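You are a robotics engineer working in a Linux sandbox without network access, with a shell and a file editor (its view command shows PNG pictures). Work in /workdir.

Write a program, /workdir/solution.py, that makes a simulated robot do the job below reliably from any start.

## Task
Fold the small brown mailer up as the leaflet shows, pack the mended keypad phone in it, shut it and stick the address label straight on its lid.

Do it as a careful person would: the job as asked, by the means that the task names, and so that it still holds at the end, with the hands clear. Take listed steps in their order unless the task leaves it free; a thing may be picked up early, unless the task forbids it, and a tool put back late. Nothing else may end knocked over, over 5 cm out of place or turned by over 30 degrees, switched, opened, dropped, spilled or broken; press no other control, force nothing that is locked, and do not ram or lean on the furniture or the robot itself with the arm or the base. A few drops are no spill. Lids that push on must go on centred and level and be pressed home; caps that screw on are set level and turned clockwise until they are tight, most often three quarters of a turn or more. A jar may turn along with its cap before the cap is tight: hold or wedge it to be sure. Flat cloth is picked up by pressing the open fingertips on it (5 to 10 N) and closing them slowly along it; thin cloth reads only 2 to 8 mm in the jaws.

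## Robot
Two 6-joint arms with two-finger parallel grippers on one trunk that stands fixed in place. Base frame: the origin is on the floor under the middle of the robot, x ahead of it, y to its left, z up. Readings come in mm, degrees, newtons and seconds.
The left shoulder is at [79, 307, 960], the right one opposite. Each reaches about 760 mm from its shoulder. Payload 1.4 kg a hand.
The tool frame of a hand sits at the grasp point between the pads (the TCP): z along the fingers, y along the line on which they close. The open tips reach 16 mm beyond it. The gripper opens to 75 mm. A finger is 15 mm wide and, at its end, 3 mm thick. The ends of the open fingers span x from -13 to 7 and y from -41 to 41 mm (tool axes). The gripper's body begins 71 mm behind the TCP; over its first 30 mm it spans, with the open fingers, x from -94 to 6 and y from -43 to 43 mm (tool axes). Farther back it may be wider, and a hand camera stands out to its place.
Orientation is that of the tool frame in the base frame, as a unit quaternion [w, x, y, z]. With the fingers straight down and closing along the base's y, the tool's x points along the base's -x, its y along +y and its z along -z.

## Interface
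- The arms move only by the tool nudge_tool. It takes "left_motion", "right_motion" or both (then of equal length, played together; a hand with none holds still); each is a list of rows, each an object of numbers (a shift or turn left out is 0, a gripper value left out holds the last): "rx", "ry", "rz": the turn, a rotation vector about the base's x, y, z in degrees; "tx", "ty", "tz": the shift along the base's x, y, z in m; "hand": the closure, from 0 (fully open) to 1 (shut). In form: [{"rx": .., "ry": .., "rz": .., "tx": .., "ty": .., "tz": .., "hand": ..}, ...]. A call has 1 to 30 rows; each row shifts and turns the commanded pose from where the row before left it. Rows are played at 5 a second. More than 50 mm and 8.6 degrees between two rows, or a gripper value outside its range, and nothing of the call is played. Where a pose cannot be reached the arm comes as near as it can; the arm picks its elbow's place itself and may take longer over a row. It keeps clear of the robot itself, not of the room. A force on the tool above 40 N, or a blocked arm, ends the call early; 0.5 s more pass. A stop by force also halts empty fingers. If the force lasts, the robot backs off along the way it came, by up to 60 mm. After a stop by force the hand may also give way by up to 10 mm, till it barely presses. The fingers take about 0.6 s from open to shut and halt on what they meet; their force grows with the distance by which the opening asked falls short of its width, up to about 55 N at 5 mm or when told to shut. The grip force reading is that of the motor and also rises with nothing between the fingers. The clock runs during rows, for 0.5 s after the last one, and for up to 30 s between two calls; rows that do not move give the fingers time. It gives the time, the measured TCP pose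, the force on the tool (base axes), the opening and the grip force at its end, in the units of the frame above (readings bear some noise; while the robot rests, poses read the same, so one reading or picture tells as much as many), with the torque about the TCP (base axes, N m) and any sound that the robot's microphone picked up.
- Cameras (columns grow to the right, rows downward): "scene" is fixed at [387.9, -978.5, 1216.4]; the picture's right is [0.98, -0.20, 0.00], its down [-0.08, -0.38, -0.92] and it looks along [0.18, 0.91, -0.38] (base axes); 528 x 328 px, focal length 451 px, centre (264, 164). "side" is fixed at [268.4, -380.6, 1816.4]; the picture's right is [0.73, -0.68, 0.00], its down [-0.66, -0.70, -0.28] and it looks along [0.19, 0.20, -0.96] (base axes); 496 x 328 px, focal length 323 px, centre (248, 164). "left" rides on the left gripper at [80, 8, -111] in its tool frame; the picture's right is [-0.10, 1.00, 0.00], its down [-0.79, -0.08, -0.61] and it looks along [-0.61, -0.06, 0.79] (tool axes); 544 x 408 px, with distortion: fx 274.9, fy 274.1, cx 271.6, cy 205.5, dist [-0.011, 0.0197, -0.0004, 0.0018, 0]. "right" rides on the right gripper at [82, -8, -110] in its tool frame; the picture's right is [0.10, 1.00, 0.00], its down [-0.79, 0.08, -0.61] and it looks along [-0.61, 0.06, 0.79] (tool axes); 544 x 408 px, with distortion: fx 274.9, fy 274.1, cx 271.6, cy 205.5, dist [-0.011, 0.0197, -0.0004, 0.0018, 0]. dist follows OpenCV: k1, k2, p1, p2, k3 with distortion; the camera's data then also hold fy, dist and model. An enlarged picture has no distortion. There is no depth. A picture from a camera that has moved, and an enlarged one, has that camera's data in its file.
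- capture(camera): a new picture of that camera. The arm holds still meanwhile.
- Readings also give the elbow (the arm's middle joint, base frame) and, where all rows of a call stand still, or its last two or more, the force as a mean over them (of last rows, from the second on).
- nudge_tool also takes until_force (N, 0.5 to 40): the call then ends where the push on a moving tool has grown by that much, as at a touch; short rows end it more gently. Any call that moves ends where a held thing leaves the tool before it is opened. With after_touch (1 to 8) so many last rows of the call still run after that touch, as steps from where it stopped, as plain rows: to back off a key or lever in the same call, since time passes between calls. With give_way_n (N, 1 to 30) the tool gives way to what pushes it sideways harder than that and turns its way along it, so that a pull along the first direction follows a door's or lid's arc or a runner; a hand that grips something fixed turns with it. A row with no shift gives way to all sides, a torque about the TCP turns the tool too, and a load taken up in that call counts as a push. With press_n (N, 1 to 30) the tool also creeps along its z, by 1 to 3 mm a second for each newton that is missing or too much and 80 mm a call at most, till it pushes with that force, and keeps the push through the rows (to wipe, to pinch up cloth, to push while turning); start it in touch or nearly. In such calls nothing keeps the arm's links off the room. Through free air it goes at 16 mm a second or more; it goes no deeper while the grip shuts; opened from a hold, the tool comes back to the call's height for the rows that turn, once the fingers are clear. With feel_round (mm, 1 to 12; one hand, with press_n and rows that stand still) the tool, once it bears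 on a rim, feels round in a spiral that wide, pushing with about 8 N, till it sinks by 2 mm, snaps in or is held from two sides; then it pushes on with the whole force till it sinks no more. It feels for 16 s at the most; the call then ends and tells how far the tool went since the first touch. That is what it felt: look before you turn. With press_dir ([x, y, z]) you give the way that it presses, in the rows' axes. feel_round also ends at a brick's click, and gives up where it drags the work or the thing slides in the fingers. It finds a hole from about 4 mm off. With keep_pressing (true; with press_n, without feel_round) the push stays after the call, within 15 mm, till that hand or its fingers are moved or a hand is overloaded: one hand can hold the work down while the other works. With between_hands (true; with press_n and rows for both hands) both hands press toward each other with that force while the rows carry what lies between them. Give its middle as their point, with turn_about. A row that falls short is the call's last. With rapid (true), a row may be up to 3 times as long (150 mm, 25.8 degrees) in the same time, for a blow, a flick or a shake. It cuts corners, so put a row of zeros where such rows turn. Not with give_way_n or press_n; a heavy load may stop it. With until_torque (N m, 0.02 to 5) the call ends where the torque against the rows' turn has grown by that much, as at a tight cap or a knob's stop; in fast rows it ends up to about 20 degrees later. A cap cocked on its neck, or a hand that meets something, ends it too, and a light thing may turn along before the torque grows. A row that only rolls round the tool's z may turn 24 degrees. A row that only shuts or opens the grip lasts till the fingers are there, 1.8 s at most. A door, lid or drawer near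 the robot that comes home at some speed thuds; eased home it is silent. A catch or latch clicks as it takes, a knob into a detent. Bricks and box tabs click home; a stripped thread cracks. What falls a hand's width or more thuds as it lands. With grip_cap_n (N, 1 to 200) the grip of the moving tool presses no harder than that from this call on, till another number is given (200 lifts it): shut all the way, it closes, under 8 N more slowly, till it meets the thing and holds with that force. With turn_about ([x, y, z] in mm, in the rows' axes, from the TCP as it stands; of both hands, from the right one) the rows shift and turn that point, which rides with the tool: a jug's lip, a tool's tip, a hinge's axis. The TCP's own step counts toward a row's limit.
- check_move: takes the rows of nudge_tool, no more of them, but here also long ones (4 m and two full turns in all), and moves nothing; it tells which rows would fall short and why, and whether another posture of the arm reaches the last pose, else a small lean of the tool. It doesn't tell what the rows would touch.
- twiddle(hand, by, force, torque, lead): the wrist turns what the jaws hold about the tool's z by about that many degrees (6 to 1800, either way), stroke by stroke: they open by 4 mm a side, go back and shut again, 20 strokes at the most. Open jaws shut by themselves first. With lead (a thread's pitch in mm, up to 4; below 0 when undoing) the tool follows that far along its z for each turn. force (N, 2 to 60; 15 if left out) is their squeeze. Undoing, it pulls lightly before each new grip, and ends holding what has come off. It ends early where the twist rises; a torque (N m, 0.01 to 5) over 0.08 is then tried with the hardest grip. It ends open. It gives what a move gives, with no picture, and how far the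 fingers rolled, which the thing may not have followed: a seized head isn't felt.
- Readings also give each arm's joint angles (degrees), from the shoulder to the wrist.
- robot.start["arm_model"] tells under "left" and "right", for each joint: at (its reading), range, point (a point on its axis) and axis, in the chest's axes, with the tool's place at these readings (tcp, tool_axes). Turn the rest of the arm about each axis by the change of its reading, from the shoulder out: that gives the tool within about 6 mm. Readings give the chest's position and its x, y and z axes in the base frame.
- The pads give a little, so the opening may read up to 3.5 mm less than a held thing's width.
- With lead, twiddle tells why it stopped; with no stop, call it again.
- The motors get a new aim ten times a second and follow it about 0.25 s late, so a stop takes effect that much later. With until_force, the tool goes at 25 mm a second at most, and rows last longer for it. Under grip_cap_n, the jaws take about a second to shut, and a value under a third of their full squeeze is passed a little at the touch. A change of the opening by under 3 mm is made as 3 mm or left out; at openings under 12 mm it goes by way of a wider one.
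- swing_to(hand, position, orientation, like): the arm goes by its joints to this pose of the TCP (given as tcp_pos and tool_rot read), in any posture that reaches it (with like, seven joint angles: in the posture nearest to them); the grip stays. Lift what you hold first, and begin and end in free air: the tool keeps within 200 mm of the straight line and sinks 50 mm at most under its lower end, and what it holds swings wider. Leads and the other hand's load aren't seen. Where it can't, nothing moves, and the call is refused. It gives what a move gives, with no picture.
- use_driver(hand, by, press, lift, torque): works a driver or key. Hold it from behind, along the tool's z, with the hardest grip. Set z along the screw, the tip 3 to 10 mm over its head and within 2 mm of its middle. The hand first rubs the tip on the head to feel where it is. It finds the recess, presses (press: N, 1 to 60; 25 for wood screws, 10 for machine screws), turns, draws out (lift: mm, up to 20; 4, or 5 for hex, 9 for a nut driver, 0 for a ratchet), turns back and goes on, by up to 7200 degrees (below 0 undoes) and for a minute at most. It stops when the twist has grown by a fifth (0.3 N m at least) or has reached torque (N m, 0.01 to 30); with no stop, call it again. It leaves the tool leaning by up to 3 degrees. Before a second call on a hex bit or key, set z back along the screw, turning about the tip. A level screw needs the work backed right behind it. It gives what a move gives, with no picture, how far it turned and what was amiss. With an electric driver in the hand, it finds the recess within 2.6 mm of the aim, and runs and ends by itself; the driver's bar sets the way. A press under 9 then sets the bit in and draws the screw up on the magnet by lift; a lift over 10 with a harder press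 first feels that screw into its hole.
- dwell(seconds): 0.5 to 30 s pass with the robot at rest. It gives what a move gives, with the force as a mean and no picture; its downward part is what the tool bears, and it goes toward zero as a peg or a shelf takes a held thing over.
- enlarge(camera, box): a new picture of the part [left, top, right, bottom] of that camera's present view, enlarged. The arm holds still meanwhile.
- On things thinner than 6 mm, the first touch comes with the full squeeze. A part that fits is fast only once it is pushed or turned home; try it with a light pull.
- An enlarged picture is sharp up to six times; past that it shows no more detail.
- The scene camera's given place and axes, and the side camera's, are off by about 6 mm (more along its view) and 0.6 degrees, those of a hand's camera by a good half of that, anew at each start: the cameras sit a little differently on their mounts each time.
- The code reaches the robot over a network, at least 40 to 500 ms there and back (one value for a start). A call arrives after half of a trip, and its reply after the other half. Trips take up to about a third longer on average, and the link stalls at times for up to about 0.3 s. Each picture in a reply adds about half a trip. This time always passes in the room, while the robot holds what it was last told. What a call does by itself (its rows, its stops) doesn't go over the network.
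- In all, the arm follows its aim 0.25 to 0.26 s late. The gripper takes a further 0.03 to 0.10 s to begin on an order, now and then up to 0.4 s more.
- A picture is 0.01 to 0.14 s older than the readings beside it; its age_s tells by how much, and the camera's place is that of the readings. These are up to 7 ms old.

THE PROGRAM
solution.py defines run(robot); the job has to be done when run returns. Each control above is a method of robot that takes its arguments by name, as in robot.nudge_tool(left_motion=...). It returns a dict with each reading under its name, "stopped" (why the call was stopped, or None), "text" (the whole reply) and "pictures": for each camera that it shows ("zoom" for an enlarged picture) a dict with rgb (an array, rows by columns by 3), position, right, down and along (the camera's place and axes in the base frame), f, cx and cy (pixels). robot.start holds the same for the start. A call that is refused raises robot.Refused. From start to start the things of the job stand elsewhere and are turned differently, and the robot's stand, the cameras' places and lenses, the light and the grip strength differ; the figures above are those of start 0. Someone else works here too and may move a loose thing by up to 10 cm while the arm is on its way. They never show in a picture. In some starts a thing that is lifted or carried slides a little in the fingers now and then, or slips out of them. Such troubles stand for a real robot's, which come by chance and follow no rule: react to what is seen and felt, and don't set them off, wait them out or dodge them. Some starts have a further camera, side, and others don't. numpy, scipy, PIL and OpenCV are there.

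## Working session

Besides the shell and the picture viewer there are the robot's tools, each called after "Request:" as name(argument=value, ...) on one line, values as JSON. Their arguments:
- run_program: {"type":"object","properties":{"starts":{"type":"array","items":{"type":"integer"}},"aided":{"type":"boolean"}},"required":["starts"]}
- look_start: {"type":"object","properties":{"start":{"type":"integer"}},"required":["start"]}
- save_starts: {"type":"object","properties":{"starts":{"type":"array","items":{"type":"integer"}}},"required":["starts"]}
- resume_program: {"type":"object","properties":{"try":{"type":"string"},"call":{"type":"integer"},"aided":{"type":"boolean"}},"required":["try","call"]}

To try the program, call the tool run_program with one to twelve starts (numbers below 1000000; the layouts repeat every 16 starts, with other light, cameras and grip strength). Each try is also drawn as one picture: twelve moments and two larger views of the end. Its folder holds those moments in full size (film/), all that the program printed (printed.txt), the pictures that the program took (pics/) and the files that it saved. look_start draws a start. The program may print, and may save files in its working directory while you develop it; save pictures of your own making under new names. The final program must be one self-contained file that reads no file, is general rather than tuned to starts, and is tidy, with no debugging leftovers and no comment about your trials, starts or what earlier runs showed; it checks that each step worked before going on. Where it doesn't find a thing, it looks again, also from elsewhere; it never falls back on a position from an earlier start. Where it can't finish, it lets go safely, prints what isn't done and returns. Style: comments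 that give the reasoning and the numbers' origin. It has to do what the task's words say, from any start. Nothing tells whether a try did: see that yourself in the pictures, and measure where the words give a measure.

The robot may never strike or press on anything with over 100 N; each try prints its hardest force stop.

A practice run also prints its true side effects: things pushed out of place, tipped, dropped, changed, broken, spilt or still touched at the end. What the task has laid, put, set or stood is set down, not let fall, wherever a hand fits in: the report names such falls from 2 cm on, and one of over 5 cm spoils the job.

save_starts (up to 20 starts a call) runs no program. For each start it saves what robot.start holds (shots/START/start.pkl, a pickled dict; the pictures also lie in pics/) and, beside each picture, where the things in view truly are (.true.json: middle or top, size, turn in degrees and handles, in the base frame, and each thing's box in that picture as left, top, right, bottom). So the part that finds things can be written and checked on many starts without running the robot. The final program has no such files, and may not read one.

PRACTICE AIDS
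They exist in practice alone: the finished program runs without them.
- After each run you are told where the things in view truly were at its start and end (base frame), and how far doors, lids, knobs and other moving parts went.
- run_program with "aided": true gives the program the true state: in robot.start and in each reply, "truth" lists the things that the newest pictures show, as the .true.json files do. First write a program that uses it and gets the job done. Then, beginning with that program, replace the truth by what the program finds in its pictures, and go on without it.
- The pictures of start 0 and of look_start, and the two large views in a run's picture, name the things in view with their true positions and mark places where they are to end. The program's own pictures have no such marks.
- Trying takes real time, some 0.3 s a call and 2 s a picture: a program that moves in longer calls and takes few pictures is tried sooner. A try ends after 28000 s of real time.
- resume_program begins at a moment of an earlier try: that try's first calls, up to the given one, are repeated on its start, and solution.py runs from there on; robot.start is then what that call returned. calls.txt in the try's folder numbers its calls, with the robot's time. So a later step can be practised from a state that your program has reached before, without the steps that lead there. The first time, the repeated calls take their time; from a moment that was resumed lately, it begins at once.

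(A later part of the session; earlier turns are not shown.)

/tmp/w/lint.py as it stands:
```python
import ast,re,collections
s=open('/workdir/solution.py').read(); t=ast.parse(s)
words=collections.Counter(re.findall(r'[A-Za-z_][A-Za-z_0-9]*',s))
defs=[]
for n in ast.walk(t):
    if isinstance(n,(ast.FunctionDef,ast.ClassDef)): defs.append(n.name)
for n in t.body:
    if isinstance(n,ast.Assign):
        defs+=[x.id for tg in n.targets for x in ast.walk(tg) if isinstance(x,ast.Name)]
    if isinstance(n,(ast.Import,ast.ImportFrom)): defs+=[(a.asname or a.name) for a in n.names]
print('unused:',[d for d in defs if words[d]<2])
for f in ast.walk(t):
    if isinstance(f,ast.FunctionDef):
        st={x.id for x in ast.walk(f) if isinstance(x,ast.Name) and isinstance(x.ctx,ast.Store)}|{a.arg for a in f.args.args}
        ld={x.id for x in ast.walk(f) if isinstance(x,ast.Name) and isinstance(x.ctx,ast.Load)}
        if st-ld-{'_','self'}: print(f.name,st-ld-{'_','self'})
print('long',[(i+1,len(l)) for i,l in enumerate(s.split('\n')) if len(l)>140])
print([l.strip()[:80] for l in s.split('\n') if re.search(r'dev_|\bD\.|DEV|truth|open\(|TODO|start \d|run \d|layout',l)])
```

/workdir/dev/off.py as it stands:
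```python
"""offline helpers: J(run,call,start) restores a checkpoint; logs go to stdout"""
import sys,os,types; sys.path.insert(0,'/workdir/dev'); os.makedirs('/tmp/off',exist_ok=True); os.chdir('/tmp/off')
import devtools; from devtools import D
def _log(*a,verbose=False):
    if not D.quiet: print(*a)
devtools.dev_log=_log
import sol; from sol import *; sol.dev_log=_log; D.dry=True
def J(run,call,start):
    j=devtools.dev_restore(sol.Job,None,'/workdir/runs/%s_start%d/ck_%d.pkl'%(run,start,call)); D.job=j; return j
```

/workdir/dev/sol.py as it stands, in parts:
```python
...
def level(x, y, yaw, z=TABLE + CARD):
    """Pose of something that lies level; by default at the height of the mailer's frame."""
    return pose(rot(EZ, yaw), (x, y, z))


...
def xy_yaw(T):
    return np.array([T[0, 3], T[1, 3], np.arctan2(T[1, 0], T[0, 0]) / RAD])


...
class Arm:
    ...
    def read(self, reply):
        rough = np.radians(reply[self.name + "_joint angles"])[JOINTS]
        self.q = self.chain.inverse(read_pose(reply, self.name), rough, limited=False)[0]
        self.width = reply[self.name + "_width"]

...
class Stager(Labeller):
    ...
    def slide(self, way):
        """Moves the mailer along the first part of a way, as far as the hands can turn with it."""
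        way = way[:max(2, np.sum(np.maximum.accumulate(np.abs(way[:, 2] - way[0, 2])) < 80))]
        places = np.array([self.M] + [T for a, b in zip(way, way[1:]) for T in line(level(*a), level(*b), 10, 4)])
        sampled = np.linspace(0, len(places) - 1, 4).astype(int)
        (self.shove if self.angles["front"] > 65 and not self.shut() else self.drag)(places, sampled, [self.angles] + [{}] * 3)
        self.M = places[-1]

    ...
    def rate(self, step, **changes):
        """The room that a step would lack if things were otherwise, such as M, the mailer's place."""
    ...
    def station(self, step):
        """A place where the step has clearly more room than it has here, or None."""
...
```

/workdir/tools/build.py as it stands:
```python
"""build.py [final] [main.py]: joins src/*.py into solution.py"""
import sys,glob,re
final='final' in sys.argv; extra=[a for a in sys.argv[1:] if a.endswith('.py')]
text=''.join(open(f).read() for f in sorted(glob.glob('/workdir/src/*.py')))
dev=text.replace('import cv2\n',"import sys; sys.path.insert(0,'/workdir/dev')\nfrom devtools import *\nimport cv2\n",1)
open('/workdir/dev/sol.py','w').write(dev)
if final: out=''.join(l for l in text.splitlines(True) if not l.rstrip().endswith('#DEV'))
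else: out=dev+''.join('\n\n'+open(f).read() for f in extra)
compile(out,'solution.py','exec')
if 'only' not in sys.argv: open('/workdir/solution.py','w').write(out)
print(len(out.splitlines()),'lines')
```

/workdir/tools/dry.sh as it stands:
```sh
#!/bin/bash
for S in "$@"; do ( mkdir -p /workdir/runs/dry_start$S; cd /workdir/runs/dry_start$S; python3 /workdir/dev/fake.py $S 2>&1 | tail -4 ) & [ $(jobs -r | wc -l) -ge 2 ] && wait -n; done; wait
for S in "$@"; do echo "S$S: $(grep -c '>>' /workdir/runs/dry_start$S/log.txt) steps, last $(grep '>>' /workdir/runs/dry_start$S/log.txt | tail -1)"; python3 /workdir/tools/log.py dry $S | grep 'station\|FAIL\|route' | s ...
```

```bash
cd /workdir && cat > /tmp/w/t1.py <<'E'
exec(open('/workdir/dev/off.py').read())
for S,c in ((46,771),(53,749)):
    j=J('085',c,S); print(S,j.peeled,xy_yaw(j.M).round())
    def play(full,**o):
        for arm,(path,op,l) in full.items(): arm.goal=path[-1]; arm.opening=op[-1]
    j.rig.play=play
    for a in j.arms.values(): a.pose=(lambda a:lambda:a.goal)(a)
    yaw=xy_yaw(j.M)[2]
    for k in range(3):
        step=j.stick_label
        g=j.station(step); print(' goal',g,'rate here',j.rate(step))
        if g is None: break
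        way,lee=j.way(g); j.slide(way); j.M=level(*xy_yaw(j.M)[:2],yaw)
E
python3 /tmp/w/t1.py 2>&1 | cut -c1-200 | grep -v "plan " | head -40
```

```text
46 [60.3 14.8 -0.1] [ 341.  -13. -100.]
  station [341.2 -12.6 -99.6] inf -> (np.float64(10.304303759240707), array([450,  70, -82])) 14
 goal [450  70 -82] rate here inf
  foothold [ 0.  0. 46.] 0 5
  slid [450.  70. -82.] tip lag [0. 0. 0.]
  station [450.   70.  -99.6] inf -> (np.float64(10.304303759240707), array([450,  70, -82])) 14
 goal [450  70 -82] rate here inf
  foothold [ 0.  0. 46.] 0 5
  slid [450.  70. -82.] tip lag [0. 0. 0.]
  station [450.   70.  -99.6] inf -> (np.float64(10.304303759240707), array([450,  70, -82])) 14
 goal [450  70 -82] rate here inf
  foothold [ 0.  0. 46.] 0 5
  slid [450.  70. -82.] tip lag [0. 0. 0.]
53 [53.7 -9.5  0.1] [ 322.   12. -110.]
  station [ 322.4   12.1 -110.3] inf -> (0.0, array([410,  10, -88])) 1
 goal [410  10 -88] rate here inf
  foothold [-0.  0. 46.] 0 5
  slid [410.  10. -88.] tip lag [0. 0. 0.]
  station [ 410.    10.  -110.3] 13.0 -> (0.0, array([410,  10, -88])) 1
 goal [410  10 -88] rate here 0
  foothold [ 0. -0. 46.] 0 5
  slid [410.  10. -88.] tip lag [0. 0. 0.]
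  station [ 410.    10.  -110.3] 13.0 -> (0.0, array([410,  10, -88])) 1
 goal [410  10 -88] rate here 0
  foothold [ 0. -0. 46.] 0 5
  slid [410.  10. -88.] tip lag [0. 0. 0.]
```

```bash
cd /workdir && (N=2 timeout 500 tools/dry.sh 3 7 2>&1 | tail -8); python3 tools/build.py final && python3 /tmp/w/lint.py; cp solution.py /tmp/final_v3.py
```

```text
Done.
Done.
S3: 28 steps, last >> stick_label @0
pinch Lin: station [346 -104 108] inf -> ((7.9), ([370, 40, -85])) 14; move phone [224 190 -90]; phone lies [0 0 0]; (346 -104 108.) 
pinch Lin: station [346 -104 108] inf -> ((7.9), ([370, 40, -85])) 14; way 14; (373 -5 -173.) 
S7: 32 steps, last >> stick_label @0
pinch Lin: station [355 56 58] inf -> ((0.6), ([390, 10, -88])) 1; move phone [545 310 0]; phone lies [0 0 0]; (355 56 58.) 
pinch Lin: station [355 56 58] inf -> ((0.6), ([390, 10, -88])) 1; way 15; (386 20 -18.) 
2611 lines
unused: ['run']
long []
[]
```

Request:
run_program(starts=[3200,3201,3202,3203,3204,3205,3206,3207,3208,3209,3214,3215])

```text
start 3200: the program ran to its end; ended at 1464 s after 609 calls; force stops 2, the hardest at 40 N; side effects: none; picture: runs/088_start3200/film.png
truly, at the start (base frame, mm): small brown mailer middle [400.0, -111.0, 741.0], turned -90.0 degrees; mended keypad phone middle [604.0, 136.0, 748.0], turned -133.0 degrees; small brown mailer inside top [404.0, -111.0, 743.0], turned -90.0 degrees; address label middle [486.0, -431.0, 815.0], turned -94.0 degrees; label feeder middle [524.0, -433.0, 777.0], turned -94.0 degrees; small brown mailer right inner wall middle [400.0, -283.0, 741.0], turned to 0.0 degrees (shut 90.0, open 0.0); small brown mailer left inner wall middle [400.0, 61.0, 741.0], turned to 0.0 degrees (shut 90.0, open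 0.0); small brown mailer right wall top middle [400.0, -256.0, 741.0], turned to 0.0 degrees (shut 90.0, open 0.0); small brown mailer right front ear middle [323.0, -224.0, 741.0], turned to -0.0 degrees (shut 90.0, open 0.0); small brown mailer left wall top middle [400.0, 34.0, 741.0], turned to 0.0 degrees (shut 90.0, open 0.0); small brown mailer right outer wall middle [400.0, -228.0, 741.0], turned to 0.0 degrees (shut 90.0, open 0.0)
truly, at the end (base frame, mm): small brown mailer middle [418.0, -15.0, 741.0], turned -87.0 degrees; mended keypad phone middle [412.0, -15.0, 751.0], turned 93.0 degrees; small brown mailer inside top [422.0, -15.0, 743.0], turned -87.0 degrees; address label middle [421.0, -34.0, 789.0], turned -87.0 degrees; label feeder middle [524.0, -433.0, 777.0], turned -94.0 degrees; small brown mailer right wall top middle [422.0, -105.0, 790.0], turned to 79.7 degrees (shut 90.0, open 0.0); small brown mailer right front ear middle [391.0, -107.0, 764.0], turned to 89.5 degrees (shut 90.0, open 0.0); small brown mailer left wall top middle [413.0, 75.0, 790.0], turned to 80.4 degrees (shut 90.0, open 0.0); small brown mailer right outer wall middle [422.0, -109.0, 766.0], turned to 89.5 degrees (shut 90.0, open 0.0); small brown mailer left front ear middle [382.0, 73.0, 764.0], turned to 89.5 degrees (shut 90.0, open 0.0); small brown mailer right inner wall middle [422.0, -101.0, 767.0], turned to 99.3 degrees (shut 90.0, open 0.0); small brown mailer right lid wing middle [422.0, -97.0, 770.0], turned to 88.7 degrees (shut 90.0, open 0.0); small brown mailer left outer wall middle [413.0, 78.0, 766.0], turned to 89.5 degrees (shut 90.0, open 0.0); small brown mailer left inner wall middle [413.0, 71.0, 767.0], turned to 98.6 degrees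 (shut 90.0, open 0.0); small brown mailer left lid wing middle [414.0, 67.0, 770.0], turned to 88.7 degrees (shut 90.0, open 0.0); small brown mailer right back ear middle [452.0, -104.0, 764.0], turned to 89.5 degrees (shut 90.0, open 0.0)
truly, parts that move: small brown mailer right inner wall turns from 90 (shut) to 0 (open) degrees: 0 at the start, -0.2 to 108.5 on the way, 99.3 at the end; small brown mailer left inner wall turns from 90 (shut) to 0 (open) degrees: 0 at the start, -0.1 to 126.8 on the way, 98.6 at the end; small brown mailer right wall top turns from 90 (shut) to 0 (open) degrees: 0 at the start, -0.1 to 98.8 on the way, 79.7 at the end; small brown mailer right front ear turns from 90 (shut) to 0 (open) degrees: -0 at the start, -1.6 to 144.4 on the way, 89.5 at the end; small brown mailer left wall top turns from 90 (shut) to 0 (open) degrees: 0 at the start, -0.1 to 82.1 on the way, 80.4 at the end; small brown mailer right outer wall turns from 90 (shut) to 0 (open) degrees: 0 at the start, -0.1 to 90.7 on the way, 89.5 at the end; small brown mailer front wall turns from 90 (shut) to 0 (open) degrees: 0 at the start, 0 to 135.1 on the way, 89.3 at the end; small brown mailer right back ear turns from 90 (shut) to 0 (open) degrees: 0 at the start, 0 to 141.2 on the way, 89.5 at the end
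Looking again: stopped in row 3 (left hand): the force on the tool passed its limit at 40 N
Looking again: stopped in row 10 (right hand): the force on the tool passed its limit at 40 N
Done.

start 3201: the program ran to its end; ended at 1475 s after 579 calls; force stops 0; side effects: none; picture: runs/088_start3201/film.png
truly, at the start (base frame, mm): small brown mailer middle [451.0, -70.0, 741.0], turned -163.0 degrees; mended keypad phone middle [386.0, 216.0, 748.0], turned 10.0 degrees; small brown mailer inside top [452.0, -74.0, 743.0], turned -163.0 degrees; address label middle [596.0, -310.0, 815.0], turned -122.0 degrees; small brown mailer right front ear middle [320.0, -30.0, 741.0], turned to -0.0 degrees (shut 90.0, open 0.0); small brown mailer front wall middle [428.0, 4.0, 741.0], turned to 0.0 degrees (shut 90.0, open 0.0); small brown mailer right outer wall middle [339.0, -105.0, 741.0], turned to -0.0 degrees (shut 90.0, open 0.0); small brown mailer right wall top middle [312.0, -113.0, 741.0], turned to -0.0 degrees (shut 90.0, open 0.0); small brown mailer right inner wall middle [287.0, -120.0, 741.0], turned to -0.0 degrees (shut 90.0, open 0.0); small brown mailer left front ear middle [537.0, 36.0, 741.0], turned to -0.0 degrees (shut 90.0, open 0.0); small brown mailer left outer wall middle [563.0, -36.0, 741.0], turned to -0.0 degrees (shut 90.0, open 0.0); small brown mailer right back ear middle [365.0, -177.0, 741.0], turned to 0.0 degrees (shut 90.0, open 0.0); small brown mailer back wall middle [474.0, -145.0, 741.0], turned to -0.0 degrees (shut 90.0, open 0.0); small brown mailer left wall top middle [590.0, -28.0, 741.0], turned to 0.0 degrees (shut 90.0, open 0.0); small brown mailer left inner wall middle [615.0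, -21.0, 741.0], turned to 0.0 degrees (shut 90.0, open 0.0); small brown mailer right lid wing middle [402.0, -248.0, 741.0], turned to 0.0 degrees (shut 90.0, open 0.0)
truly, at the end (base frame, mm): small brown mailer middle [423.0, 6.0, 741.0], turned -87.0 degrees; small brown mailer inside top [427.0, 7.0, 743.0], turned -87.0 degrees; address label middle [424.0, -10.0, 789.0], turned -87.0 degrees; small brown mailer left wall top middle [417.0, 96.0, 790.0], turned to 77.4 degrees (shut 90.0, open 0.0); small brown mailer right wall top middle [428.0, -84.0, 790.0], turned to 76.8 degrees (shut 90.0, open 0.0); small brown mailer right front ear middle [397.0, -85.0, 765.0], turned to 89.5 degrees (shut 90.0, open 0.0); small brown mailer left front ear middle [386.0, 94.0, 765.0], turned to 89.5 degrees (shut 90.0, open 0.0); small brown mailer left outer wall middle [417.0, 100.0, 766.0], turned to 89.6 degrees (shut 90.0, open 0.0); small brown mailer right outer wall middle [428.0, -87.0, 766.0], turned to 89.6 degrees (shut 90.0, open 0.0); small brown mailer left inner wall middle [417.0, 93.0, 767.0], turned to 101.6 degrees (shut 90.0, open 0.0); small brown mailer left lid wing middle [417.0, 89.0, 770.0], turned to 88.7 degrees (shut 90.0, open 0.0); small brown mailer right inner wall middle [428.0, -80.0, 768.0], turned to 102.1 degrees (shut 90.0, open 0.0); small brown mailer right lid wing middle [427.0, -76.0, 770.0], turned to 88.7 degrees (shut 90.0, open 0.0); small brown mailer left back ear middle [447.0, 98.0, 764.0], turned to 89.5 degrees (shut 90.0, open 0.0); small brown mailer right back ear middle [458.0, -82.0, 764.0], turned to 89.5 degrees (shut 90.0, open 0.0); label feeder middle [628.0, -330.0, 777.0], turned -122.0 degrees
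truly, parts that move: small brown mailer right front ear turns from 90 (shut) to 0 (open) degrees: -0 at the start, -14.4 to 145.9 on the way, 89.5 at the end; small brown mailer front wall turns from 90 (shut) to 0 (open) degrees: 0 at the start, -0.1 to 141.4 on the way, 89.2 at the end; small brown mailer right outer wall turns from 90 (shut) to 0 (open) degrees: -0 at the start, -0.1 to 90.7 on the way, 89.6 at the end; small brown mailer right wall top turns from 90 (shut) to 0 (open) degrees: -0 at the start, -0.7 to 79.6 on the way, 76.8 at the end; small brown mailer right inner wall turns from 90 (shut) to 0 (open) degrees: -0 at the start, -0 to 133 on the way, 102.1 at the end; small brown mailer left front ear turns from 90 (shut) to 0 (open) degrees: -0 at the start, -14.4 to 150.8 on the way, 89.5 at the end; small brown mailer left outer wall turns from 90 (shut) to 0 (open) degrees: -0 at the start, -0.1 to 90.6 on the way, 89.6 at the end; small brown mailer right back ear turns from 90 (shut) to 0 (open) degrees: 0 at the start, -0.1 to 143.4 on the way, 89.5 at the end
Done.

start 3202: the program ran to its end; ended at 1527 s after 693 calls; force stops 0; side effects: none; picture: runs/088_start3202/film.png
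truly, at the start (base frame, mm): small brown mailer middle [384.0, 17.0, 741.0], turned 117.0 degrees; mended keypad phone middle [402.0, 242.0, 748.0], turned -157.0 degrees; small brown mailer inside top [380.0, 15.0, 743.0], turned 117.0 degrees; address label middle [354.0, -321.0, 815.0], turned -101.0 degrees; small brown mailer left lid wing middle [289.0, -142.0, 741.0], turned to 0.0 degrees (shut 90.0, open 0.0); small brown mailer right wall top middle [319.0, 146.0, 741.0], turned to 0.0 degrees (shut 90.0, open 0.0); small brown mailer right outer wall middle [331.0, 122.0, 741.0], turned to 0.0 degrees (shut 90.0, open 0.0); small brown mailer right inner wall middle [307.0, 170.0, 741.0], turned to 0.0 degrees (shut 90.0, open 0.0); small brown mailer left back ear middle [366.0, -119.0, 741.0], turned to 0.0 degrees (shut 90.0, open 0.0); small brown mailer right back ear middle [264.0, 84.0, 741.0], turned to 0.0 degrees (shut 90.0, open 0.0); small brown mailer right front ear middle [402.0, 153.0, 741.0], turned to -0.0 degrees (shut 90.0, open 0.0); small brown mailer lid middle [246.0, -52.0, 741.0], turned to -0.0 degrees (shut 90.0, open 0.0); small brown mailer tuck flap middle [181.0, -85.0, 741.0], turned to -0.0 degrees (shut 90.0, open 0.0); small brown mailer back wall middle [314.0, -18.0, 741.0], turned to -0.0 degrees (shut 90.0, open 0.0); small brown mailer right lid wing middle [200.0, 36.0, 741.0], turned to 0.0 degrees (shut 90.0, open 0.0); small brown mailer left outer wall middle [436.0, -88.0, 741.0], turned to -0.0 degrees (shut 90.0, open 0.0)
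truly, at the end (base frame, mm): small brown mailer middle [412.0, 21.0, 741.0], turned -86.0 degrees; mended keypad phone middle [407.0, 18.0, 751.0], turned -88.0 degrees; small brown mailer inside top [416.0, 22.0, 743.0], turned -86.0 degrees; address label middle [414.0, 4.0, 789.0], turned -87.0 degrees; label feeder middle [391.0, -328.0, 777.0], turned -101.0 degrees; small brown mailer left wall top middle [406.0, 111.0, 790.0], turned to 77.8 degrees (shut 90.0, open 0.0); small brown mailer left front ear middle [375.0, 109.0, 764.0], turned to 89.5 degrees (shut 90.0, open 0.0); small brown mailer left outer wall middle [405.0, 115.0, 766.0], turned to 89.6 degrees (shut 90.0, open 0.0); small brown mailer right wall top middle [418.0, -69.0, 790.0], turned to 83.5 degrees (shut 90.0, open 0.0); small brown mailer left inner wall middle [406.0, 108.0, 767.0], turned to 101.1 degrees (shut 90.0, open 0.0); small brown mailer left lid wing middle [406.0, 104.0, 770.0], turned to 88.7 degrees (shut 90.0, open 0.0); small brown mailer right front ear middle [387.0, -71.0, 764.0], turned to 89.5 degrees (shut 90.0, open 0.0); small brown mailer left back ear middle [436.0, 113.0, 764.0], turned to 89.5 degrees (shut 90.0, open 0.0); small brown mailer right outer wall middle [418.0, -72.0, 766.0], turned to 89.4 degrees (shut 90.0, open 0.0); small brown mailer right inner wall middle [418.0, -65.0, 767.0], turned to 95.6 degrees (shut 90.0, open 0.0); small brown mailer right lid wing middle [417.0, -61.0, 770.0], turned to 88.7 degrees (shut 90.0, open 0.0)
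truly, parts that move: small brown mailer left lid wing turns from 90 (shut) to 0 (open) degrees: 0 at the start, -8.5 to 145.5 on the way, 88.7 at the end; small brown mailer right wall top turns from 90 (shut) to 0 (open) degrees: 0 at the start, -0.6 to 98.3 on the way, 83.5 at the end; small brown mailer right outer wall turns from 90 (shut) to 0 (open) degrees: 0 at the start, -0.1 to 90.6 on the way, 89.4 at the end; small brown mailer right inner wall turns from 90 (shut) to 0 (open) degrees: 0 at the start, -0.2 to 109.5 on the way, 95.6 at the end; small brown mailer left back ear turns from 90 (shut) to 0 (open) degrees: 0 at the start, 0 to 151.1 on the way, 89.5 at the end; small brown mailer right back ear turns from 90 (shut) to 0 (open) degrees: 0 at the start, 0 to 144.4 on the way, 89.5 at the end; small brown mailer right front ear turns from 90 (shut) to 0 (open) degrees: -0 at the start, -16.8 to 147.6 on the way, 89.5 at the end; small brown mailer lid turns from 90 (shut) to 0 (open) degrees: -0 at the start, -14.5 to 91.3 on the way, 91.3 at the end
Looking again: the phone is not where it was put
Done.

start 3203: the program ran to its end; ended at 1720 s after 712 calls; force stops 2, the hardest at 47 N; side effects: none; picture: runs/088_start3203/film.png
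truly, at the start (base frame, mm): small brown mailer middle [346.0, -104.0, 741.0], turned 108.0 degrees; mended keypad phone middle [341.0, 186.0, 748.0], turned 172.0 degrees; small brown mailer inside top [343.0, -105.0, 743.0], turned 108.0 degrees; address label middle [389.0, -367.0, 815.0], turned -98.0 degrees; label feeder middle [427.0, -372.0, 777.0], turned -98.0 degrees; small brown mailer right inner wall middle [294.0, 60.0, 741.0], turned to 0.0 degrees (shut 90.0, open 0.0); small brown mailer right wall top middle [302.0, 34.0, 741.0], turned to 0.0 degrees (shut 90.0, open 0.0); small brown mailer left inner wall middle [399.0, -267.0, 741.0], turned to 0.0 degrees (shut 90.0, open 0.0); small brown mailer left wall top middle [391.0, -242.0, 741.0], turned to 0.0 degrees (shut 90.0, open 0.0); small brown mailer right outer wall middle [310.0, 8.0, 741.0], turned to -0.0 degrees (shut 90.0, open 0.0); small brown mailer left back ear middle [308.0, -235.0, 741.0], turned to 0.0 degrees (shut 90.0, open 0.0); small brown mailer left outer wall middle [383.0, -216.0, 741.0], turned to -0.0 degrees (shut 90.0, open 0.0); small brown mailer right back ear middle [239.0, -20.0, 741.0], turned to 0.0 degrees (shut 90.0, open 0.0); small brown mailer right front ear middle [385.0, 27.0, 741.0], turned to -0.0 degrees (shut 90.0, open 0.0); small brown mailer left lid wing middle [228.0, -246.0, 741.0], turned to 0.0 degrees (shut 90.0, open 0.0); small brown mailer left front ear middle [454.0, -188.0, 741.0], turned to -0.0 degrees (shut 90.0, open 0.0)
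truly, at the end (base frame, mm): small brown mailer middle [400.0, 1.0, 741.0], turned -91.0 degrees; mended keypad phone middle [395.0, 4.0, 751.0], turned 88.0 degrees; small brown mailer inside top [404.0, 1.0, 743.0], turned -91.0 degrees; address label middle [401.0, -17.0, 789.0], turned -91.0 degrees; label feeder middle [427.0, -372.0, 777.0], turned -98.0 degrees; small brown mailer left wall top middle [402.0, 91.0, 790.0], turned to 80.1 degrees (shut 90.0, open 0.0); small brown mailer right wall top middle [398.0, -89.0, 790.0], turned to 81.0 degrees (shut 90.0, open 0.0); small brown mailer left front ear middle [371.0, 92.0, 765.0], turned to 89.5 degrees (shut 90.0, open 0.0); small brown mailer right front ear middle [367.0, -88.0, 765.0], turned to 89.5 degrees (shut 90.0, open 0.0); small brown mailer left outer wall middle [402.0, 95.0, 766.0], turned to 89.5 degrees (shut 90.0, open 0.0); small brown mailer right outer wall middle [398.0, -92.0, 766.0], turned to 89.5 degrees (shut 90.0, open 0.0); small brown mailer left inner wall middle [402.0, 88.0, 767.0], turned to 98.9 degrees (shut 90.0, open 0.0); small brown mailer right inner wall middle [398.0, -85.0, 767.0], turned to 98.1 degrees (shut 90.0, open 0.0); small brown mailer left lid wing middle [401.0, 84.0, 770.0], turned to 88.7 degrees (shut 90.0, open 0.0); small brown mailer right lid wing middle [398.0, -81.0, 770.0], turned to 88.7 degrees (shut 90.0, open 0.0); small brown mailer right back ear middle [428.0, -89.0, 764.0], turned to 89.5 degrees (shut 90.0, open 0.0)
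truly, parts that move: small brown mailer right inner wall turns from 90 (shut) to 0 (open) degrees: 0 at the start, -0.1 to 105.9 on the way, 98.1 at the end; small brown mailer right wall top turns from 90 (shut) to 0 (open) degrees: 0 at the start, -0.5 to 93.2 on the way, 81 at the end; small brown mailer left inner wall turns from 90 (shut) to 0 (open) degrees: 0 at the start, -0.1 to 129.8 on the way, 98.9 at the end; small brown mailer left wall top turns from 90 (shut) to 0 (open) degrees: 0 at the start, -0.1 to 82.1 on the way, 80.1 at the end; small brown mailer right outer wall turns from 90 (shut) to 0 (open) degrees: -0 at the start, -0.1 to 90.8 on the way, 89.5 at the end; small brown mailer left back ear turns from 90 (shut) to 0 (open) degrees: 0 at the start, -0.1 to 143.4 on the way, 89.5 at the end; small brown mailer left outer wall turns from 90 (shut) to 0 (open) degrees: -0 at the start, -0.1 to 90.6 on the way, 89.5 at the end; small brown mailer right back ear turns from 90 (shut) to 0 (open) degrees: 0 at the start, 0 to 144 on the way, 89.5 at the end
Looking again: stopped in row 17 (left hand): the force on the tool passed its limit at 40 N
Looking again: stopped in row 2 (right hand): the force on the tool passed its limit at 47 N
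Done.

start 3204: the program ran to its end; ended at 1543 s after 700 calls; force stops 0; side effects: none; picture: runs/088_start3204/film.png
truly, at the start (base frame, mm): small brown mailer middle [448.0, 99.0, 741.0], turned -96.0 degrees; mended keypad phone middle [606.0, 297.0, 748.0], turned 140.0 degrees; small brown mailer inside top [452.0, 98.0, 743.0], turned -96.0 degrees; address label middle [496.0, -250.0, 815.0], turned -121.0 degrees; label feeder middle [529.0, -270.0, 777.0], turned -121.0 degrees; small brown mailer left front ear middle [383.0, 219.0, 741.0], turned to -0.0 degrees (shut 90.0, open 0.0); small brown mailer left inner wall middle [465.0, 269.0, 741.0], turned to 0.0 degrees (shut 90.0, open 0.0); small brown mailer left wall top middle [462.0, 243.0, 741.0], turned to 0.0 degrees (shut 90.0, open 0.0); small brown mailer left outer wall middle [460.0, 216.0, 741.0], turned to 0.0 degrees (shut 90.0, open 0.0)
truly, at the end (base frame, mm): small brown mailer middle [395.0, 5.0, 741.0], turned -87.0 degrees; mended keypad phone middle [393.0, 8.0, 751.0], turned 93.0 degrees; small brown mailer inside top [399.0, 5.0, 743.0], turned -87.0 degrees; address label middle [398.0, -13.0, 789.0], turned -88.0 degrees; label feeder middle [529.0, -270.0, 777.0], turned -121.0 degrees; small brown mailer left wall top middle [390.0, 95.0, 790.0], turned to 77.8 degrees (shut 90.0, open 0.0); small brown mailer right wall top middle [400.0, -85.0, 790.0], turned to 76.7 degrees (shut 90.0, open 0.0); small brown mailer left front ear middle [359.0, 93.0, 765.0], turned to 89.5 degrees (shut 90.0, open 0.0); small brown mailer left outer wall middle [390.0, 99.0, 766.0], turned to 89.6 degrees (shut 90.0, open 0.0); small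 brown mailer right front ear middle [369.0, -87.0, 765.0], turned to 89.5 degrees (shut 90.0, open 0.0); small brown mailer left inner wall middle [390.0, 91.0, 767.0], turned to 101.1 degrees (shut 90.0, open 0.0); small brown mailer left lid wing middle [390.0, 87.0, 770.0], turned to 88.7 degrees (shut 90.0, open 0.0); small brown mailer right outer wall middle [401.0, -88.0, 766.0], turned to 89.6 degrees (shut 90.0, open 0.0); small brown mailer right inner wall middle [400.0, -81.0, 768.0], turned to 102.2 degrees (shut 90.0, open 0.0); small brown mailer left back ear middle [420.0, 97.0, 764.0], turned to 89.5 degrees (shut 90.0, open 0.0); small brown mailer right lid wing middle [400.0, -77.0, 770.0], turned to 88.7 degrees (shut 90.0, open 0.0)
truly, parts that move: small brown mailer left front ear turns from 90 (shut) to 0 (open) degrees: -0 at the start, -9.3 to 152.6 on the way, 89.5 at the end; small brown mailer left inner wall turns from 90 (shut) to 0 (open) degrees: 0 at the start, 0 to 124.4 on the way, 101.1 at the end; small brown mailer left wall top turns from 90 (shut) to 0 (open) degrees: 0 at the start, -0.1 to 79.9 on the way, 77.8 at the end; small brown mailer left outer wall turns from 90 (shut) to 0 (open) degrees: 0 at the start, -0.1 to 91.1 on the way, 89.6 at the end; small brown mailer front wall turns from 90 (shut) to 0 (open) degrees: 0 at the start, 0 to 139 on the way, 89.2 at the end; small brown mailer right inner wall turns from 90 (shut) to 0 (open) degrees: 0 at the start, -0.1 to 125.5 on the way, 102.2 at the end; small brown mailer right front ear turns from 90 (shut) to 0 (open) degrees: -0 at the start, -9.3 to 146.9 on the way, 89.5 at the end; small brown mailer right wall top turns from 90 (shut) to 0 (open) degrees: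 0 at the start, -0.3 to 79.4 on the way, 76.7 at the end
Done.

start 3205: the program ran to its end; ended at 1560 s after 605 calls; force stops 0; side effects: none; picture: runs/088_start3205/film.png
truly, at the start (base frame, mm): small brown mailer middle [496.0, -34.0, 741.0], turned -54.0 degrees; mended keypad phone middle [360.0, 221.0, 748.0], turned 146.0 degrees; small brown mailer inside top [500.0, -32.0, 743.0], turned -54.0 degrees; address label middle [480.0, -381.0, 815.0], turned -72.0 degrees; small brown mailer left inner wall middle [395.0, 104.0, 741.0], turned to 0.0 degrees (shut 90.0, open 0.0); small brown mailer left front ear middle [368.0, 12.0, 741.0], turned to -0.0 degrees (shut 90.0, open 0.0); small brown mailer left wall top middle [411.0, 83.0, 741.0], turned to 0.0 degrees (shut 90.0, open 0.0); small brown mailer left outer wall middle [427.0, 61.0, 741.0], turned to 0.0 degrees (shut 90.0, open 0.0); label feeder middle [516.0, -370.0, 777.0], turned -72.0 degrees; small brown mailer left back ear middle [491.0, 103.0, 741.0], turned to 0.0 degrees (shut 90.0, open 0.0); small brown mailer front wall middle [434.0, -80.0, 741.0], turned to 0.0 degrees (shut 90.0, open 0.0); small brown mailer left lid wing middle [564.0, 138.0, 741.0], turned to 0.0 degrees (shut 90.0, open 0.0); small brown mailer back wall middle [559.0, 12.0, 741.0], turned to -0.0 degrees (shut 90.0, open 0.0); small brown mailer right front ear middle [501.0, -171.0, 741.0], turned to -0.0 degrees (shut 90.0, open 0.0)
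truly, at the end (base frame, mm): small brown mailer middle [413.0, 3.0, 741.0], turned -89.0 degrees; mended keypad phone middle [407.0, 4.0, 751.0], turned 91.0 degrees; small brown mailer inside top [417.0, 3.0, 743.0], turned -89.0 degrees; address label middle [413.0, -15.0, 789.0], turned -89.0 degrees; label feeder middle [516.0, -370.0, 777.0], turned -72.0 degrees; small brown mailer left wall top middle [411.0, 94.0, 790.0], turned to 78.0 degrees (shut 90.0, open 0.0); small brown mailer left front ear middle [380.0, 93.0, 765.0], turned to 89.5 degrees (shut 90.0, open 0.0); small brown mailer left outer wall middle [411.0, 97.0, 766.0], turned to 89.5 degrees (shut 90.0, open 0.0); small brown mailer right wall top middle [414.0, -87.0, 790.0], turned to 82.1 degrees (shut 90.0, open 0.0); small brown mailer left inner wall middle [411.0, 90.0, 767.0], turned to 101.0 degrees (shut 90.0, open 0.0); small brown mailer left lid wing middle [411.0, 86.0, 770.0], turned to 88.7 degrees (shut 90.0, open 0.0); small brown mailer right front ear middle [383.0, -87.0, 765.0], turned to 89.5 degrees (shut 90.0, open 0.0); small brown mailer right outer wall middle [415.0, -90.0, 766.0], turned to 89.5 degrees (shut 90.0, open 0.0); small brown mailer left back ear middle [441.0, 94.0, 764.0], turned to 89.5 degrees (shut 90.0, open 0.0); small brown mailer right inner wall middle [414.0, -83.0, 767.0], turned to 97.0 degrees (shut 90.0, open 0.0); small brown mailer right lid wing middle [414.0, -79.0, 770.0], turned to 88.7 degrees (shut 90.0, open 0.0)
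truly, parts that move: small brown mailer left inner wall turns from 90 (shut) to 0 (open) degrees: 0 at the start, -0.1 to 122.3 on the way, 101 at the end; small brown mailer left front ear turns from 90 (shut) to 0 (open) degrees: -0 at the start, -12 to 147.8 on the way, 89.5 at the end; small brown mailer left wall top turns from 90 (shut) to 0 (open) degrees: 0 at the start, -0.1 to 80 on the way, 78 at the end; small brown mailer left outer wall turns from 90 (shut) to 0 (open) degrees: 0 at the start, -0.1 to 90.8 on the way, 89.5 at the end; small brown mailer left back ear turns from 90 (shut) to 0 (open) degrees: 0 at the start, 0 to 146.7 on the way, 89.5 at the end; small brown mailer front wall turns from 90 (shut) to 0 (open) degrees: 0 at the start, 0 to 140.2 on the way, 89.1 at the end; small brown mailer left lid wing turns from 90 (shut) to 0 (open) degrees: 0 at the start, -12.4 to 146.9 on the way, 88.7 at the end; small brown mailer back wall turns from 90 (shut) to 0 (open) degrees: -0 at the start, -0 to 132.6 on the way, 91.4 at the end
Done.

start 3206: the program ran to its end; ended at 1354 s after 564 calls; force stops 0; side effects: none; picture: runs/088_start3206/film.png
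truly, at the start (base frame, mm): small brown mailer middle [478.0, 52.0, 741.0], turned -86.0 degrees; mended keypad phone middle [536.0, 269.0, 748.0], turned -13.0 degrees; small brown mailer inside top [482.0, 52.0, 743.0], turned -86.0 degrees; address label middle [614.0, -245.0, 815.0], turned -69.0 degrees; small brown mailer left inner wall middle [468.0, 224.0, 741.0], turned to 0.0 degrees (shut 90.0, open 0.0); small brown mailer left front ear middle [395.0, 161.0, 741.0], turned to -0.0 degrees (shut 90.0, open 0.0); small brown mailer left wall top middle [469.0, 197.0, 741.0], turned to 0.0 degrees (shut 90.0, open 0.0); small brown mailer left outer wall middle [471.0, 170.0, 741.0], turned to -0.0 degrees (shut 90.0, open 0.0)
truly, at the end (base frame, mm): small brown mailer middle [430.0, -20.0, 741.0], turned -89.0 degrees; mended keypad phone middle [425.0, -18.0, 751.0], turned -89.0 degrees; small brown mailer inside top [434.0, -20.0, 743.0], turned -89.0 degrees; address label middle [431.0, -39.0, 789.0], turned -90.0 degrees; small brown mailer right wall top middle [432.0, -110.0, 790.0], turned to 79.2 degrees (shut 90.0, open 0.0); small brown mailer right front ear middle [401.0, -111.0, 764.0], turned to 89.5 degrees (shut 90.0, open 0.0); small brown mailer left wall top middle [428.0, 70.0, 790.0], turned to 78.4 degrees (shut 90.0, open 0.0); small brown mailer right outer wall middle [432.0, -113.0, 766.0], turned to 89.5 degrees (shut 90.0, open 0.0); small brown mailer right inner wall middle [432.0, -106.0, 767.0], turned to 99.8 degrees (shut 90.0, open 0.0); small brown mailer left front ear middle [397.0, 70.0, 764.0], turned to 89.5 degrees (shut 90.0, open 0.0); small brown mailer right lid wing middle [431.0, -102.0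, 770.0], turned to 88.7 degrees (shut 90.0, open 0.0); small brown mailer left outer wall middle [428.0, 74.0, 766.0], turned to 89.5 degrees (shut 90.0, open 0.0); small brown mailer left inner wall middle [428.0, 66.0, 767.0], turned to 100.5 degrees (shut 90.0, open 0.0); small brown mailer left lid wing middle [428.0, 62.0, 770.0], turned to 88.7 degrees (shut 90.0, open 0.0); small brown mailer right back ear middle [462.0, -109.0, 764.0], turned to 89.5 degrees (shut 90.0, open 0.0); small brown mailer left back ear middle [458.0, 71.0, 764.0], turned to 89.5 degrees (shut 90.0, open 0.0)
truly, parts that move: small brown mailer left inner wall turns from 90 (shut) to 0 (open) degrees: 0 at the start, 0 to 122.6 on the way, 100.5 at the end; small brown mailer left front ear turns from 90 (shut) to 0 (open) degrees: -0 at the start, -10.3 to 152.2 on the way, 89.5 at the end; small brown mailer left wall top turns from 90 (shut) to 0 (open) degrees: 0 at the start, -0.1 to 80.3 on the way, 78.4 at the end; small brown mailer left outer wall turns from 90 (shut) to 0 (open) degrees: -0 at the start, -0.1 to 90.6 on the way, 89.5 at the end; small brown mailer right front ear turns from 90 (shut) to 0 (open) degrees: -0 at the start, -10.3 to 147.2 on the way, 89.5 at the end; small brown mailer front wall turns from 90 (shut) to 0 (open) degrees: 0 at the start, 0 to 139.5 on the way, 89.3 at the end; small brown mailer right inner wall turns from 90 (shut) to 0 (open) degrees: 0 at the start, 0 to 132.2 on the way, 99.8 at the end; small brown mailer right wall top turns from 90 (shut) to 0 (open) degrees: 0 at the start, -0.3 to 81.1 on the way, 79.2 at the end
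Done.

start 3207: the program ran to its end; ended at 1556 s after 632 calls; force stops 0; side effects: none; picture: runs/088_start3207/film.png
truly, at the start (base frame, mm): small brown mailer middle [355.0, 56.0, 741.0], turned 58.0 degrees; mended keypad phone middle [546.0, 286.0, 748.0], turned -52.0 degrees; small brown mailer inside top [351.0, 58.0, 743.0], turned 58.0 degrees; address label middle [309.0, -272.0, 815.0], turned -115.0 degrees; small brown mailer left inner wall middle [263.0, -90.0, 741.0], turned to 0.0 degrees (shut 90.0, open 0.0); small brown mailer left wall top middle [277.0, -67.0, 741.0], turned to 0.0 degrees (shut 90.0, open 0.0); small brown mailer left front ear middle [359.0, -81.0, 741.0], turned to -0.0 degrees (shut 90.0, open 0.0); small brown mailer left outer wall middle [292.0, -44.0, 741.0], turned to 0.0 degrees (shut 90.0, open 0.0); label feeder middle [344.0, -288.0, 777.0], turned -115.0 degrees; small brown mailer left back ear middle [229.0, 1.0, 741.0], turned to 0.0 degrees (shut 90.0, open 0.0); small brown mailer front wall middle [420.0, 14.0, 741.0], turned to 0.0 degrees (shut 90.0, open 0.0); small brown mailer back wall middle [289.0, 97.0, 741.0], turned to -0.0 degrees (shut 90.0, open 0.0); small brown mailer left lid wing middle [170.0, 55.0, 741.0], turned to 0.0 degrees (shut 90.0, open 0.0); small brown mailer lid middle [224.0, 138.0, 741.0], turned to -0.0 degrees (shut 90.0, open 0.0); small brown mailer right front ear middle [480.0, 110.0, 741.0], turned to -0.0 degrees (shut 90.0, open 0.0); small brown mailer right outer wall middle [418.0, 155.0, 741.0], turned to -0.0 degrees (shut 90.0, open 0.0)
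truly, at the end (base frame, mm): small brown mailer middle [407.0, 25.0, 741.0], turned -86.0 degrees; mended keypad phone middle [404.0, 23.0, 751.0], turned -86.0 degrees; small brown mailer inside top [411.0, 26.0, 743.0], turned -86.0 degrees; address label middle [410.0, 9.0, 789.0], turned -86.0 degrees; label feeder middle [344.0, -288.0, 777.0], turned -115.0 degrees; small brown mailer left wall top middle [400.0, 115.0, 790.0], turned to 78.1 degrees (shut 90.0, open 0.0); small brown mailer left front ear middle [369.0, 113.0, 765.0], turned to 89.5 degrees (shut 90.0, open 0.0); small brown mailer left outer wall middle [399.0, 118.0, 766.0], turned to 89.5 degrees (shut 90.0, open 0.0); small brown mailer left inner wall middle [400.0, 111.0, 767.0], turned to 100.9 degrees (shut 90.0, open 0.0); small brown mailer left lid wing middle [400.0, 107.0, 770.0], turned to 88.7 degrees (shut 90.0, open 0.0); small brown mailer right wall top middle [414.0, -65.0, 790.0], turned to 77.7 degrees (shut 90.0, open 0.0); small brown mailer left back ear middle [430.0, 117.0, 764.0], turned to 89.5 degrees (shut 90.0, open 0.0); small brown mailer right front ear middle [383.0, -67.0, 765.0], turned to 89.5 degrees (shut 90.0, open 0.0); small brown mailer right outer wall middle [414.0, -68.0, 766.0], turned to 89.6 degrees (shut 90.0, open 0.0); small brown mailer right inner wall middle [413.0, -61.0, 767.0], turned to 101.2 degrees (shut 90.0, open 0.0); small brown mailer right lid wing middle [413.0, -57.0, 770.0], turned to 88.7 degrees (shut 90.0, open 0.0)
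truly, parts that move: small brown mailer left inner wall turns from 90 (shut) to 0 (open) degrees: 0 at the start, -0.1 to 132 on the way, 100.9 at the end; small brown mailer left wall top turns from 90 (shut) to 0 (open) degrees: 0 at the start, 0 to 80.1 on the way, 78.1 at the end; small brown mailer left front ear turns from 90 (shut) to 0 (open) degrees: -0 at the start, -11.8 to 150.8 on the way, 89.5 at the end; small brown mailer left outer wall turns from 90 (shut) to 0 (open) degrees: 0 at the start, -0.1 to 90.6 on the way, 89.5 at the end; small brown mailer left back ear turns from 90 (shut) to 0 (open) degrees: 0 at the start, 0 to 145 on the way, 89.5 at the end; small brown mailer front wall turns from 90 (shut) to 0 (open) degrees: 0 at the start, -0.1 to 140.2 on the way, 89.2 at the end; small brown mailer back wall turns from 90 (shut) to 0 (open) degrees: -0 at the start, -0 to 126.7 on the way, 91.3 at the end; small brown mailer left lid wing turns from 90 (shut) to 0 (open) degrees: 0 at the start, -5 to 147.2 on the way, 88.7 at the end
Done.

start 3208: the program ran to its end; ended at 1357 s after 606 calls; force stops 0; side effects: none; picture: runs/088_start3208/film.png
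truly, at the start (base frame, mm): small brown mailer middle [485.0, 104.0, 741.0], turned -99.0 degrees; mended keypad phone middle [435.0, 325.0, 748.0], turned -157.0 degrees; small brown mailer inside top [489.0, 103.0, 743.0], turned -99.0 degrees; address label middle [470.0, -283.0, 815.0], turned -109.0 degrees; small brown mailer left front ear middle [427.0, 228.0, 741.0], turned to -0.0 degrees (shut 90.0, open 0.0); small brown mailer front wall middle [408.0, 116.0, 741.0], turned to 0.0 degrees (shut 90.0, open 0.0); small brown mailer left wall top middle [507.0, 247.0, 741.0], turned to 0.0 degrees (shut 90.0, open 0.0); small brown mailer left outer wall middle [503.0, 220.0, 741.0], turned to 0.0 degrees (shut 90.0, open 0.0); small brown mailer left inner wall middle [511.0, 274.0, 741.0], turned to 0.0 degrees (shut 90.0, open 0.0); small brown mailer left back ear middle [578.0, 204.0, 741.0], turned to 0.0 degrees (shut 90.0, open 0.0); label feeder middle [506.0, -295.0, 777.0], turned -109.0 degrees; small brown mailer right front ear middle [392.0, 4.0, 741.0], turned to -0.0 degrees (shut 90.0, open 0.0); small brown mailer back wall middle [562.0, 92.0, 741.0], turned to -0.0 degrees (shut 90.0, open 0.0); small brown mailer right outer wall middle [467.0, -12.0, 741.0], turned to 0.0 degrees (shut 90.0, open 0.0); small brown mailer left lid wing middle [654.0, 178.0, 741.0], turned to 0.0 degrees (shut 90.0, open 0.0); small brown mailer right wall top middle [463.0, -39.0, 741.0], turned to 0.0 degrees (shut 90.0, open 0.0)
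truly, at the end (base frame, mm): small brown mailer middle [422.0, 16.0, 741.0], turned -88.0 degrees; mended keypad phone middle [419.0, 16.0, 751.0], turned 91.0 degrees; small brown mailer inside top [426.0, 16.0, 743.0], turned -88.0 degrees; address label middle [426.0, 0.0, 789.0], turned -89.0 degrees; label feeder middle [506.0, -295.0, 777.0], turned -109.0 degrees; small brown mailer left wall top middle [419.0, 107.0, 790.0], turned to 78.6 degrees (shut 90.0, open 0.0); small brown mailer left front ear middle [388.0, 106.0, 765.0], turned to 89.5 degrees (shut 90.0, open 0.0); small brown mailer left outer wall middle [419.0, 110.0, 766.0], turned to 89.5 degrees (shut 90.0, open 0.0); small brown mailer left inner wall middle [419.0, 103.0, 767.0], turned to 100.4 degrees (shut 90.0, open 0.0); small brown mailer left lid wing middle [419.0, 99.0, 770.0], turned to 88.7 degrees (shut 90.0, open 0.0); small brown mailer right wall top middle [424.0, -74.0, 790.0], turned to 79.8 degrees (shut 90.0, open 0.0); small brown mailer right front ear middle [393.0, -75.0, 765.0], turned to 89.5 degrees (shut 90.0, open 0.0); small brown mailer left back ear middle [449.0, 107.0, 764.0], turned to 89.5 degrees (shut 90.0, open 0.0); small brown mailer right outer wall middle [424.0, -77.0, 766.0], turned to 89.5 degrees (shut 90.0, open 0.0); small brown mailer right inner wall middle [424.0, -70.0, 767.0], turned to 99.2 degrees (shut 90.0, open 0.0); small brown mailer right lid wing middle [424.0, -66.0, 770.0], turned to 88.7 degrees (shut 90.0, open 0.0)
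truly, parts that move: small brown mailer left front ear turns from 90 (shut) to 0 (open) degrees: -0 at the start, -12.2 to 148 on the way, 89.5 at the end; small brown mailer front wall turns from 90 (shut) to 0 (open) degrees: 0 at the start, 0 to 140.4 on the way, 89.1 at the end; small brown mailer left wall top turns from 90 (shut) to 0 (open) degrees: 0 at the start, -0.1 to 80.5 on the way, 78.6 at the end; small brown mailer left outer wall turns from 90 (shut) to 0 (open) degrees: 0 at the start, -0.1 to 91.1 on the way, 89.5 at the end; small brown mailer left inner wall turns from 90 (shut) to 0 (open) degrees: 0 at the start, 0 to 122.4 on the way, 100.4 at the end; small brown mailer left back ear turns from 90 (shut) to 0 (open) degrees: 0 at the start, 0 to 147.6 on the way, 89.5 at the end; small brown mailer right front ear turns from 90 (shut) to 0 (open) degrees: -0 at the start, -12.2 to 147.5 on the way, 89.5 at the end; small brown mailer back wall turns from 90 (shut) to 0 (open) degrees: -0 at the start, -0 to 130.1 on the way, 91.4 at the end
Done.

start 3209: the program ran to its end; ended at 1693 s after 735 calls; force stops 0; side effects: none; picture: runs/088_start3209/film.png
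truly, at the start (base frame, mm): small brown mailer middle [444.0, 127.0, 741.0], turned -108.0 degrees; mended keypad phone middle [413.0, 360.0, 748.0], turned -151.0 degrees; small brown mailer inside top [447.0, 126.0, 743.0], turned -108.0 degrees; address label middle [382.0, -178.0, 815.0], turned -95.0 degrees; small brown mailer left front ear middle [406.0, 259.0, 741.0], turned to -0.0 degrees (shut 90.0, open 0.0); small brown mailer right front ear middle [335.0, 44.0, 741.0], turned to -0.0 degrees (shut 90.0, open 0.0); small brown mailer front wall middle [370.0, 152.0, 741.0], turned to 0.0 degrees (shut 90.0, open 0.0); small brown mailer right inner wall middle [390.0, -36.0, 741.0], turned to 0.0 degrees (shut 90.0, open 0.0); small brown mailer right wall top middle [398.0, -10.0, 741.0], turned to 0.0 degrees (shut 90.0, open 0.0); small brown mailer left outer wall middle [480.0, 239.0, 741.0], turned to 0.0 degrees (shut 90.0, open 0.0); small brown mailer left wall top middle [489.0, 265.0, 741.0], turned to 0.0 degrees (shut 90.0, open 0.0); small brown mailer right outer wall middle [407.0, 16.0, 741.0], turned to 0.0 degrees (shut 90.0, open 0.0); small brown mailer left inner wall middle [497.0, 290.0, 741.0], turned to 0.0 degrees (shut 90.0, open 0.0); label feeder middle [420.0, -181.0, 777.0], turned -95.0 degrees; small brown mailer left back ear middle [552.0, 211.0, 741.0], turned to 0.0 degrees (shut 90.0, open 0.0); small brown mailer right back ear middle [481.0, -4.0, 741.0], turned to 0.0 degrees (shut 90.0, open 0.0)
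truly, at the end (base frame, mm): small brown mailer middle [426.0, 142.0, 741.0], turned -76.0 degrees; mended keypad phone middle [363.0, 414.0, 748.0], turned 180.0 degrees; small brown mailer inside top [430.0, 143.0, 743.0], turned -76.0 degrees; address label middle [382.0, -178.0, 815.0], turned -95.0 degrees; label feeder middle [420.0, -181.0, 777.0], turned -95.0 degrees; small brown mailer left lid wing middle [458.0, 252.0, 843.0], turned to -1.4 degrees (shut 90.0, open 0.0); small brown mailer left wall top middle [404.0, 229.0, 790.0], turned to 78.0 degrees (shut 90.0, open 0.0); small brown mailer left outer wall middle [403.0, 232.0, 766.0], turned to 89.5 degrees (shut 90.0, open 0.0); small brown mailer left front ear middle [373.0, 221.0, 765.0], turned to 89.5 degrees (shut 90.0, open 0.0); small brown mailer left inner wall middle [405.0, 226.0, 767.0], turned to 101.0 degrees (shut 90.0, open 0.0); small brown mailer left back ear middle [434.0, 237.0, 765.0], turned to 89.5 degrees (shut 90.0, open 0.0); small brown mailer tuck flap middle [486.0, 157.0, 915.0], turned to -0.0 degrees (shut 90.0, open 0.0); small brown mailer lid middle [482.0, 156.0, 842.0], turned to -0.9 degrees (shut 90.0, open 0.0); small brown mailer right inner wall middle [460.0, 7.0, 805.0], turned to 7.7 degrees (shut 90.0, open 0.0); small brown mailer front wall middle [373.0, 128.0, 765.0], turned to 88.2 degrees (shut 90.0, open 0.0); small brown mailer back wall middle [479.0, 155.0, 766.0], turned to 88.1 degrees (shut 90.0, open 0.0)
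truly, parts that move: small brown mailer left front ear turns from 90 (shut) to 0 (open) degrees: -0 at the start, -7.2 to 148.6 on the way, 89.5 at the end; small brown mailer right front ear turns from 90 (shut) to 0 (open) degrees: -0 at the start, -7.2 to 147.6 on the way, 87 at the end; small brown mailer front wall turns from 90 (shut) to 0 (open) degrees: 0 at the start, 0 to 138 on the way, 88.2 at the end; small brown mailer right inner wall turns from 90 (shut) to 0 (open) degrees: 0 at the start, -2.2 to 38.2 on the way, 7.7 at the end; small brown mailer right wall top turns from 90 (shut) to 0 (open) degrees: 0 at the start, -1.1 to 10.1 on the way, 0.5 at the end; small brown mailer left outer wall turns from 90 (shut) to 0 (open) degrees: 0 at the start, -0.1 to 90.6 on the way, 89.5 at the end; small brown mailer left wall top turns from 90 (shut) to 0 (open) degrees: 0 at the start, -0.1 to 79.6 on the way, 78 at the end; small brown mailer right outer wall turns from 90 (shut) to 0 (open) degrees: 0 at the start, -0.2 to 91.3 on the way, 51.9 at the end
Looking again: no room for the right hand (reach)
Looking again: no room for the right hand (reach)
Looking again: no room for the right hand (reach)
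Not done: the mailer is not folded up, the phone is not packed, the lid is not shut, the label is not on the lid

start 3214: the program ran to its end; ended at 1271 s after 583 calls; force stops 0; side effects: none; picture: runs/088_start3214/film.png
truly, at the start (base frame, mm): small brown mailer middle [373.0, -74.0, 741.0], turned -81.0 degrees; mended keypad phone middle [382.0, 185.0, 748.0], turned -24.0 degrees; small brown mailer inside top [377.0, -73.0, 743.0], turned -81.0 degrees; address label middle [375.0, -426.0, 815.0], turned -77.0 degrees; small brown mailer left front ear middle [279.0, 25.0, 741.0], turned to -0.0 degrees (shut 90.0, open 0.0); small brown mailer left outer wall middle [354.0, 42.0, 741.0], turned to -0.0 degrees (shut 90.0, open 0.0); small brown mailer left wall top middle [350.0, 69.0, 741.0], turned to 0.0 degrees (shut 90.0, open 0.0); small brown mailer left inner wall middle [345.0, 95.0, 741.0], turned to 0.0 degrees (shut 90.0, open 0.0); small brown mailer front wall middle [297.0, -87.0, 741.0], turned to 0.0 degrees (shut 90.0, open 0.0); small brown mailer left back ear middle [430.0, 50.0, 741.0], turned to 0.0 degrees (shut 90.0, open 0.0); small brown mailer right front ear middle [316.0, -198.0, 741.0], turned to -0.0 degrees (shut 90.0, open 0.0); small brown mailer right inner wall middle [402.0, -243.0, 741.0], turned to 0.0 degrees (shut 90.0, open 0.0); small brown mailer right wall top middle [397.0, -217.0, 741.0], turned to 0.0 degrees (shut 90.0, open 0.0); small brown mailer right outer wall middle [393.0, -190.0, 741.0], turned to -0.0 degrees (shut 90.0, open 0.0); small brown mailer back wall middle [451.0, -61.0, 741.0], turned to -0.0 degrees (shut 90.0, open 0.0); label feeder middle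 [412.0, -417.0, 777.0], turned -77.0 degrees
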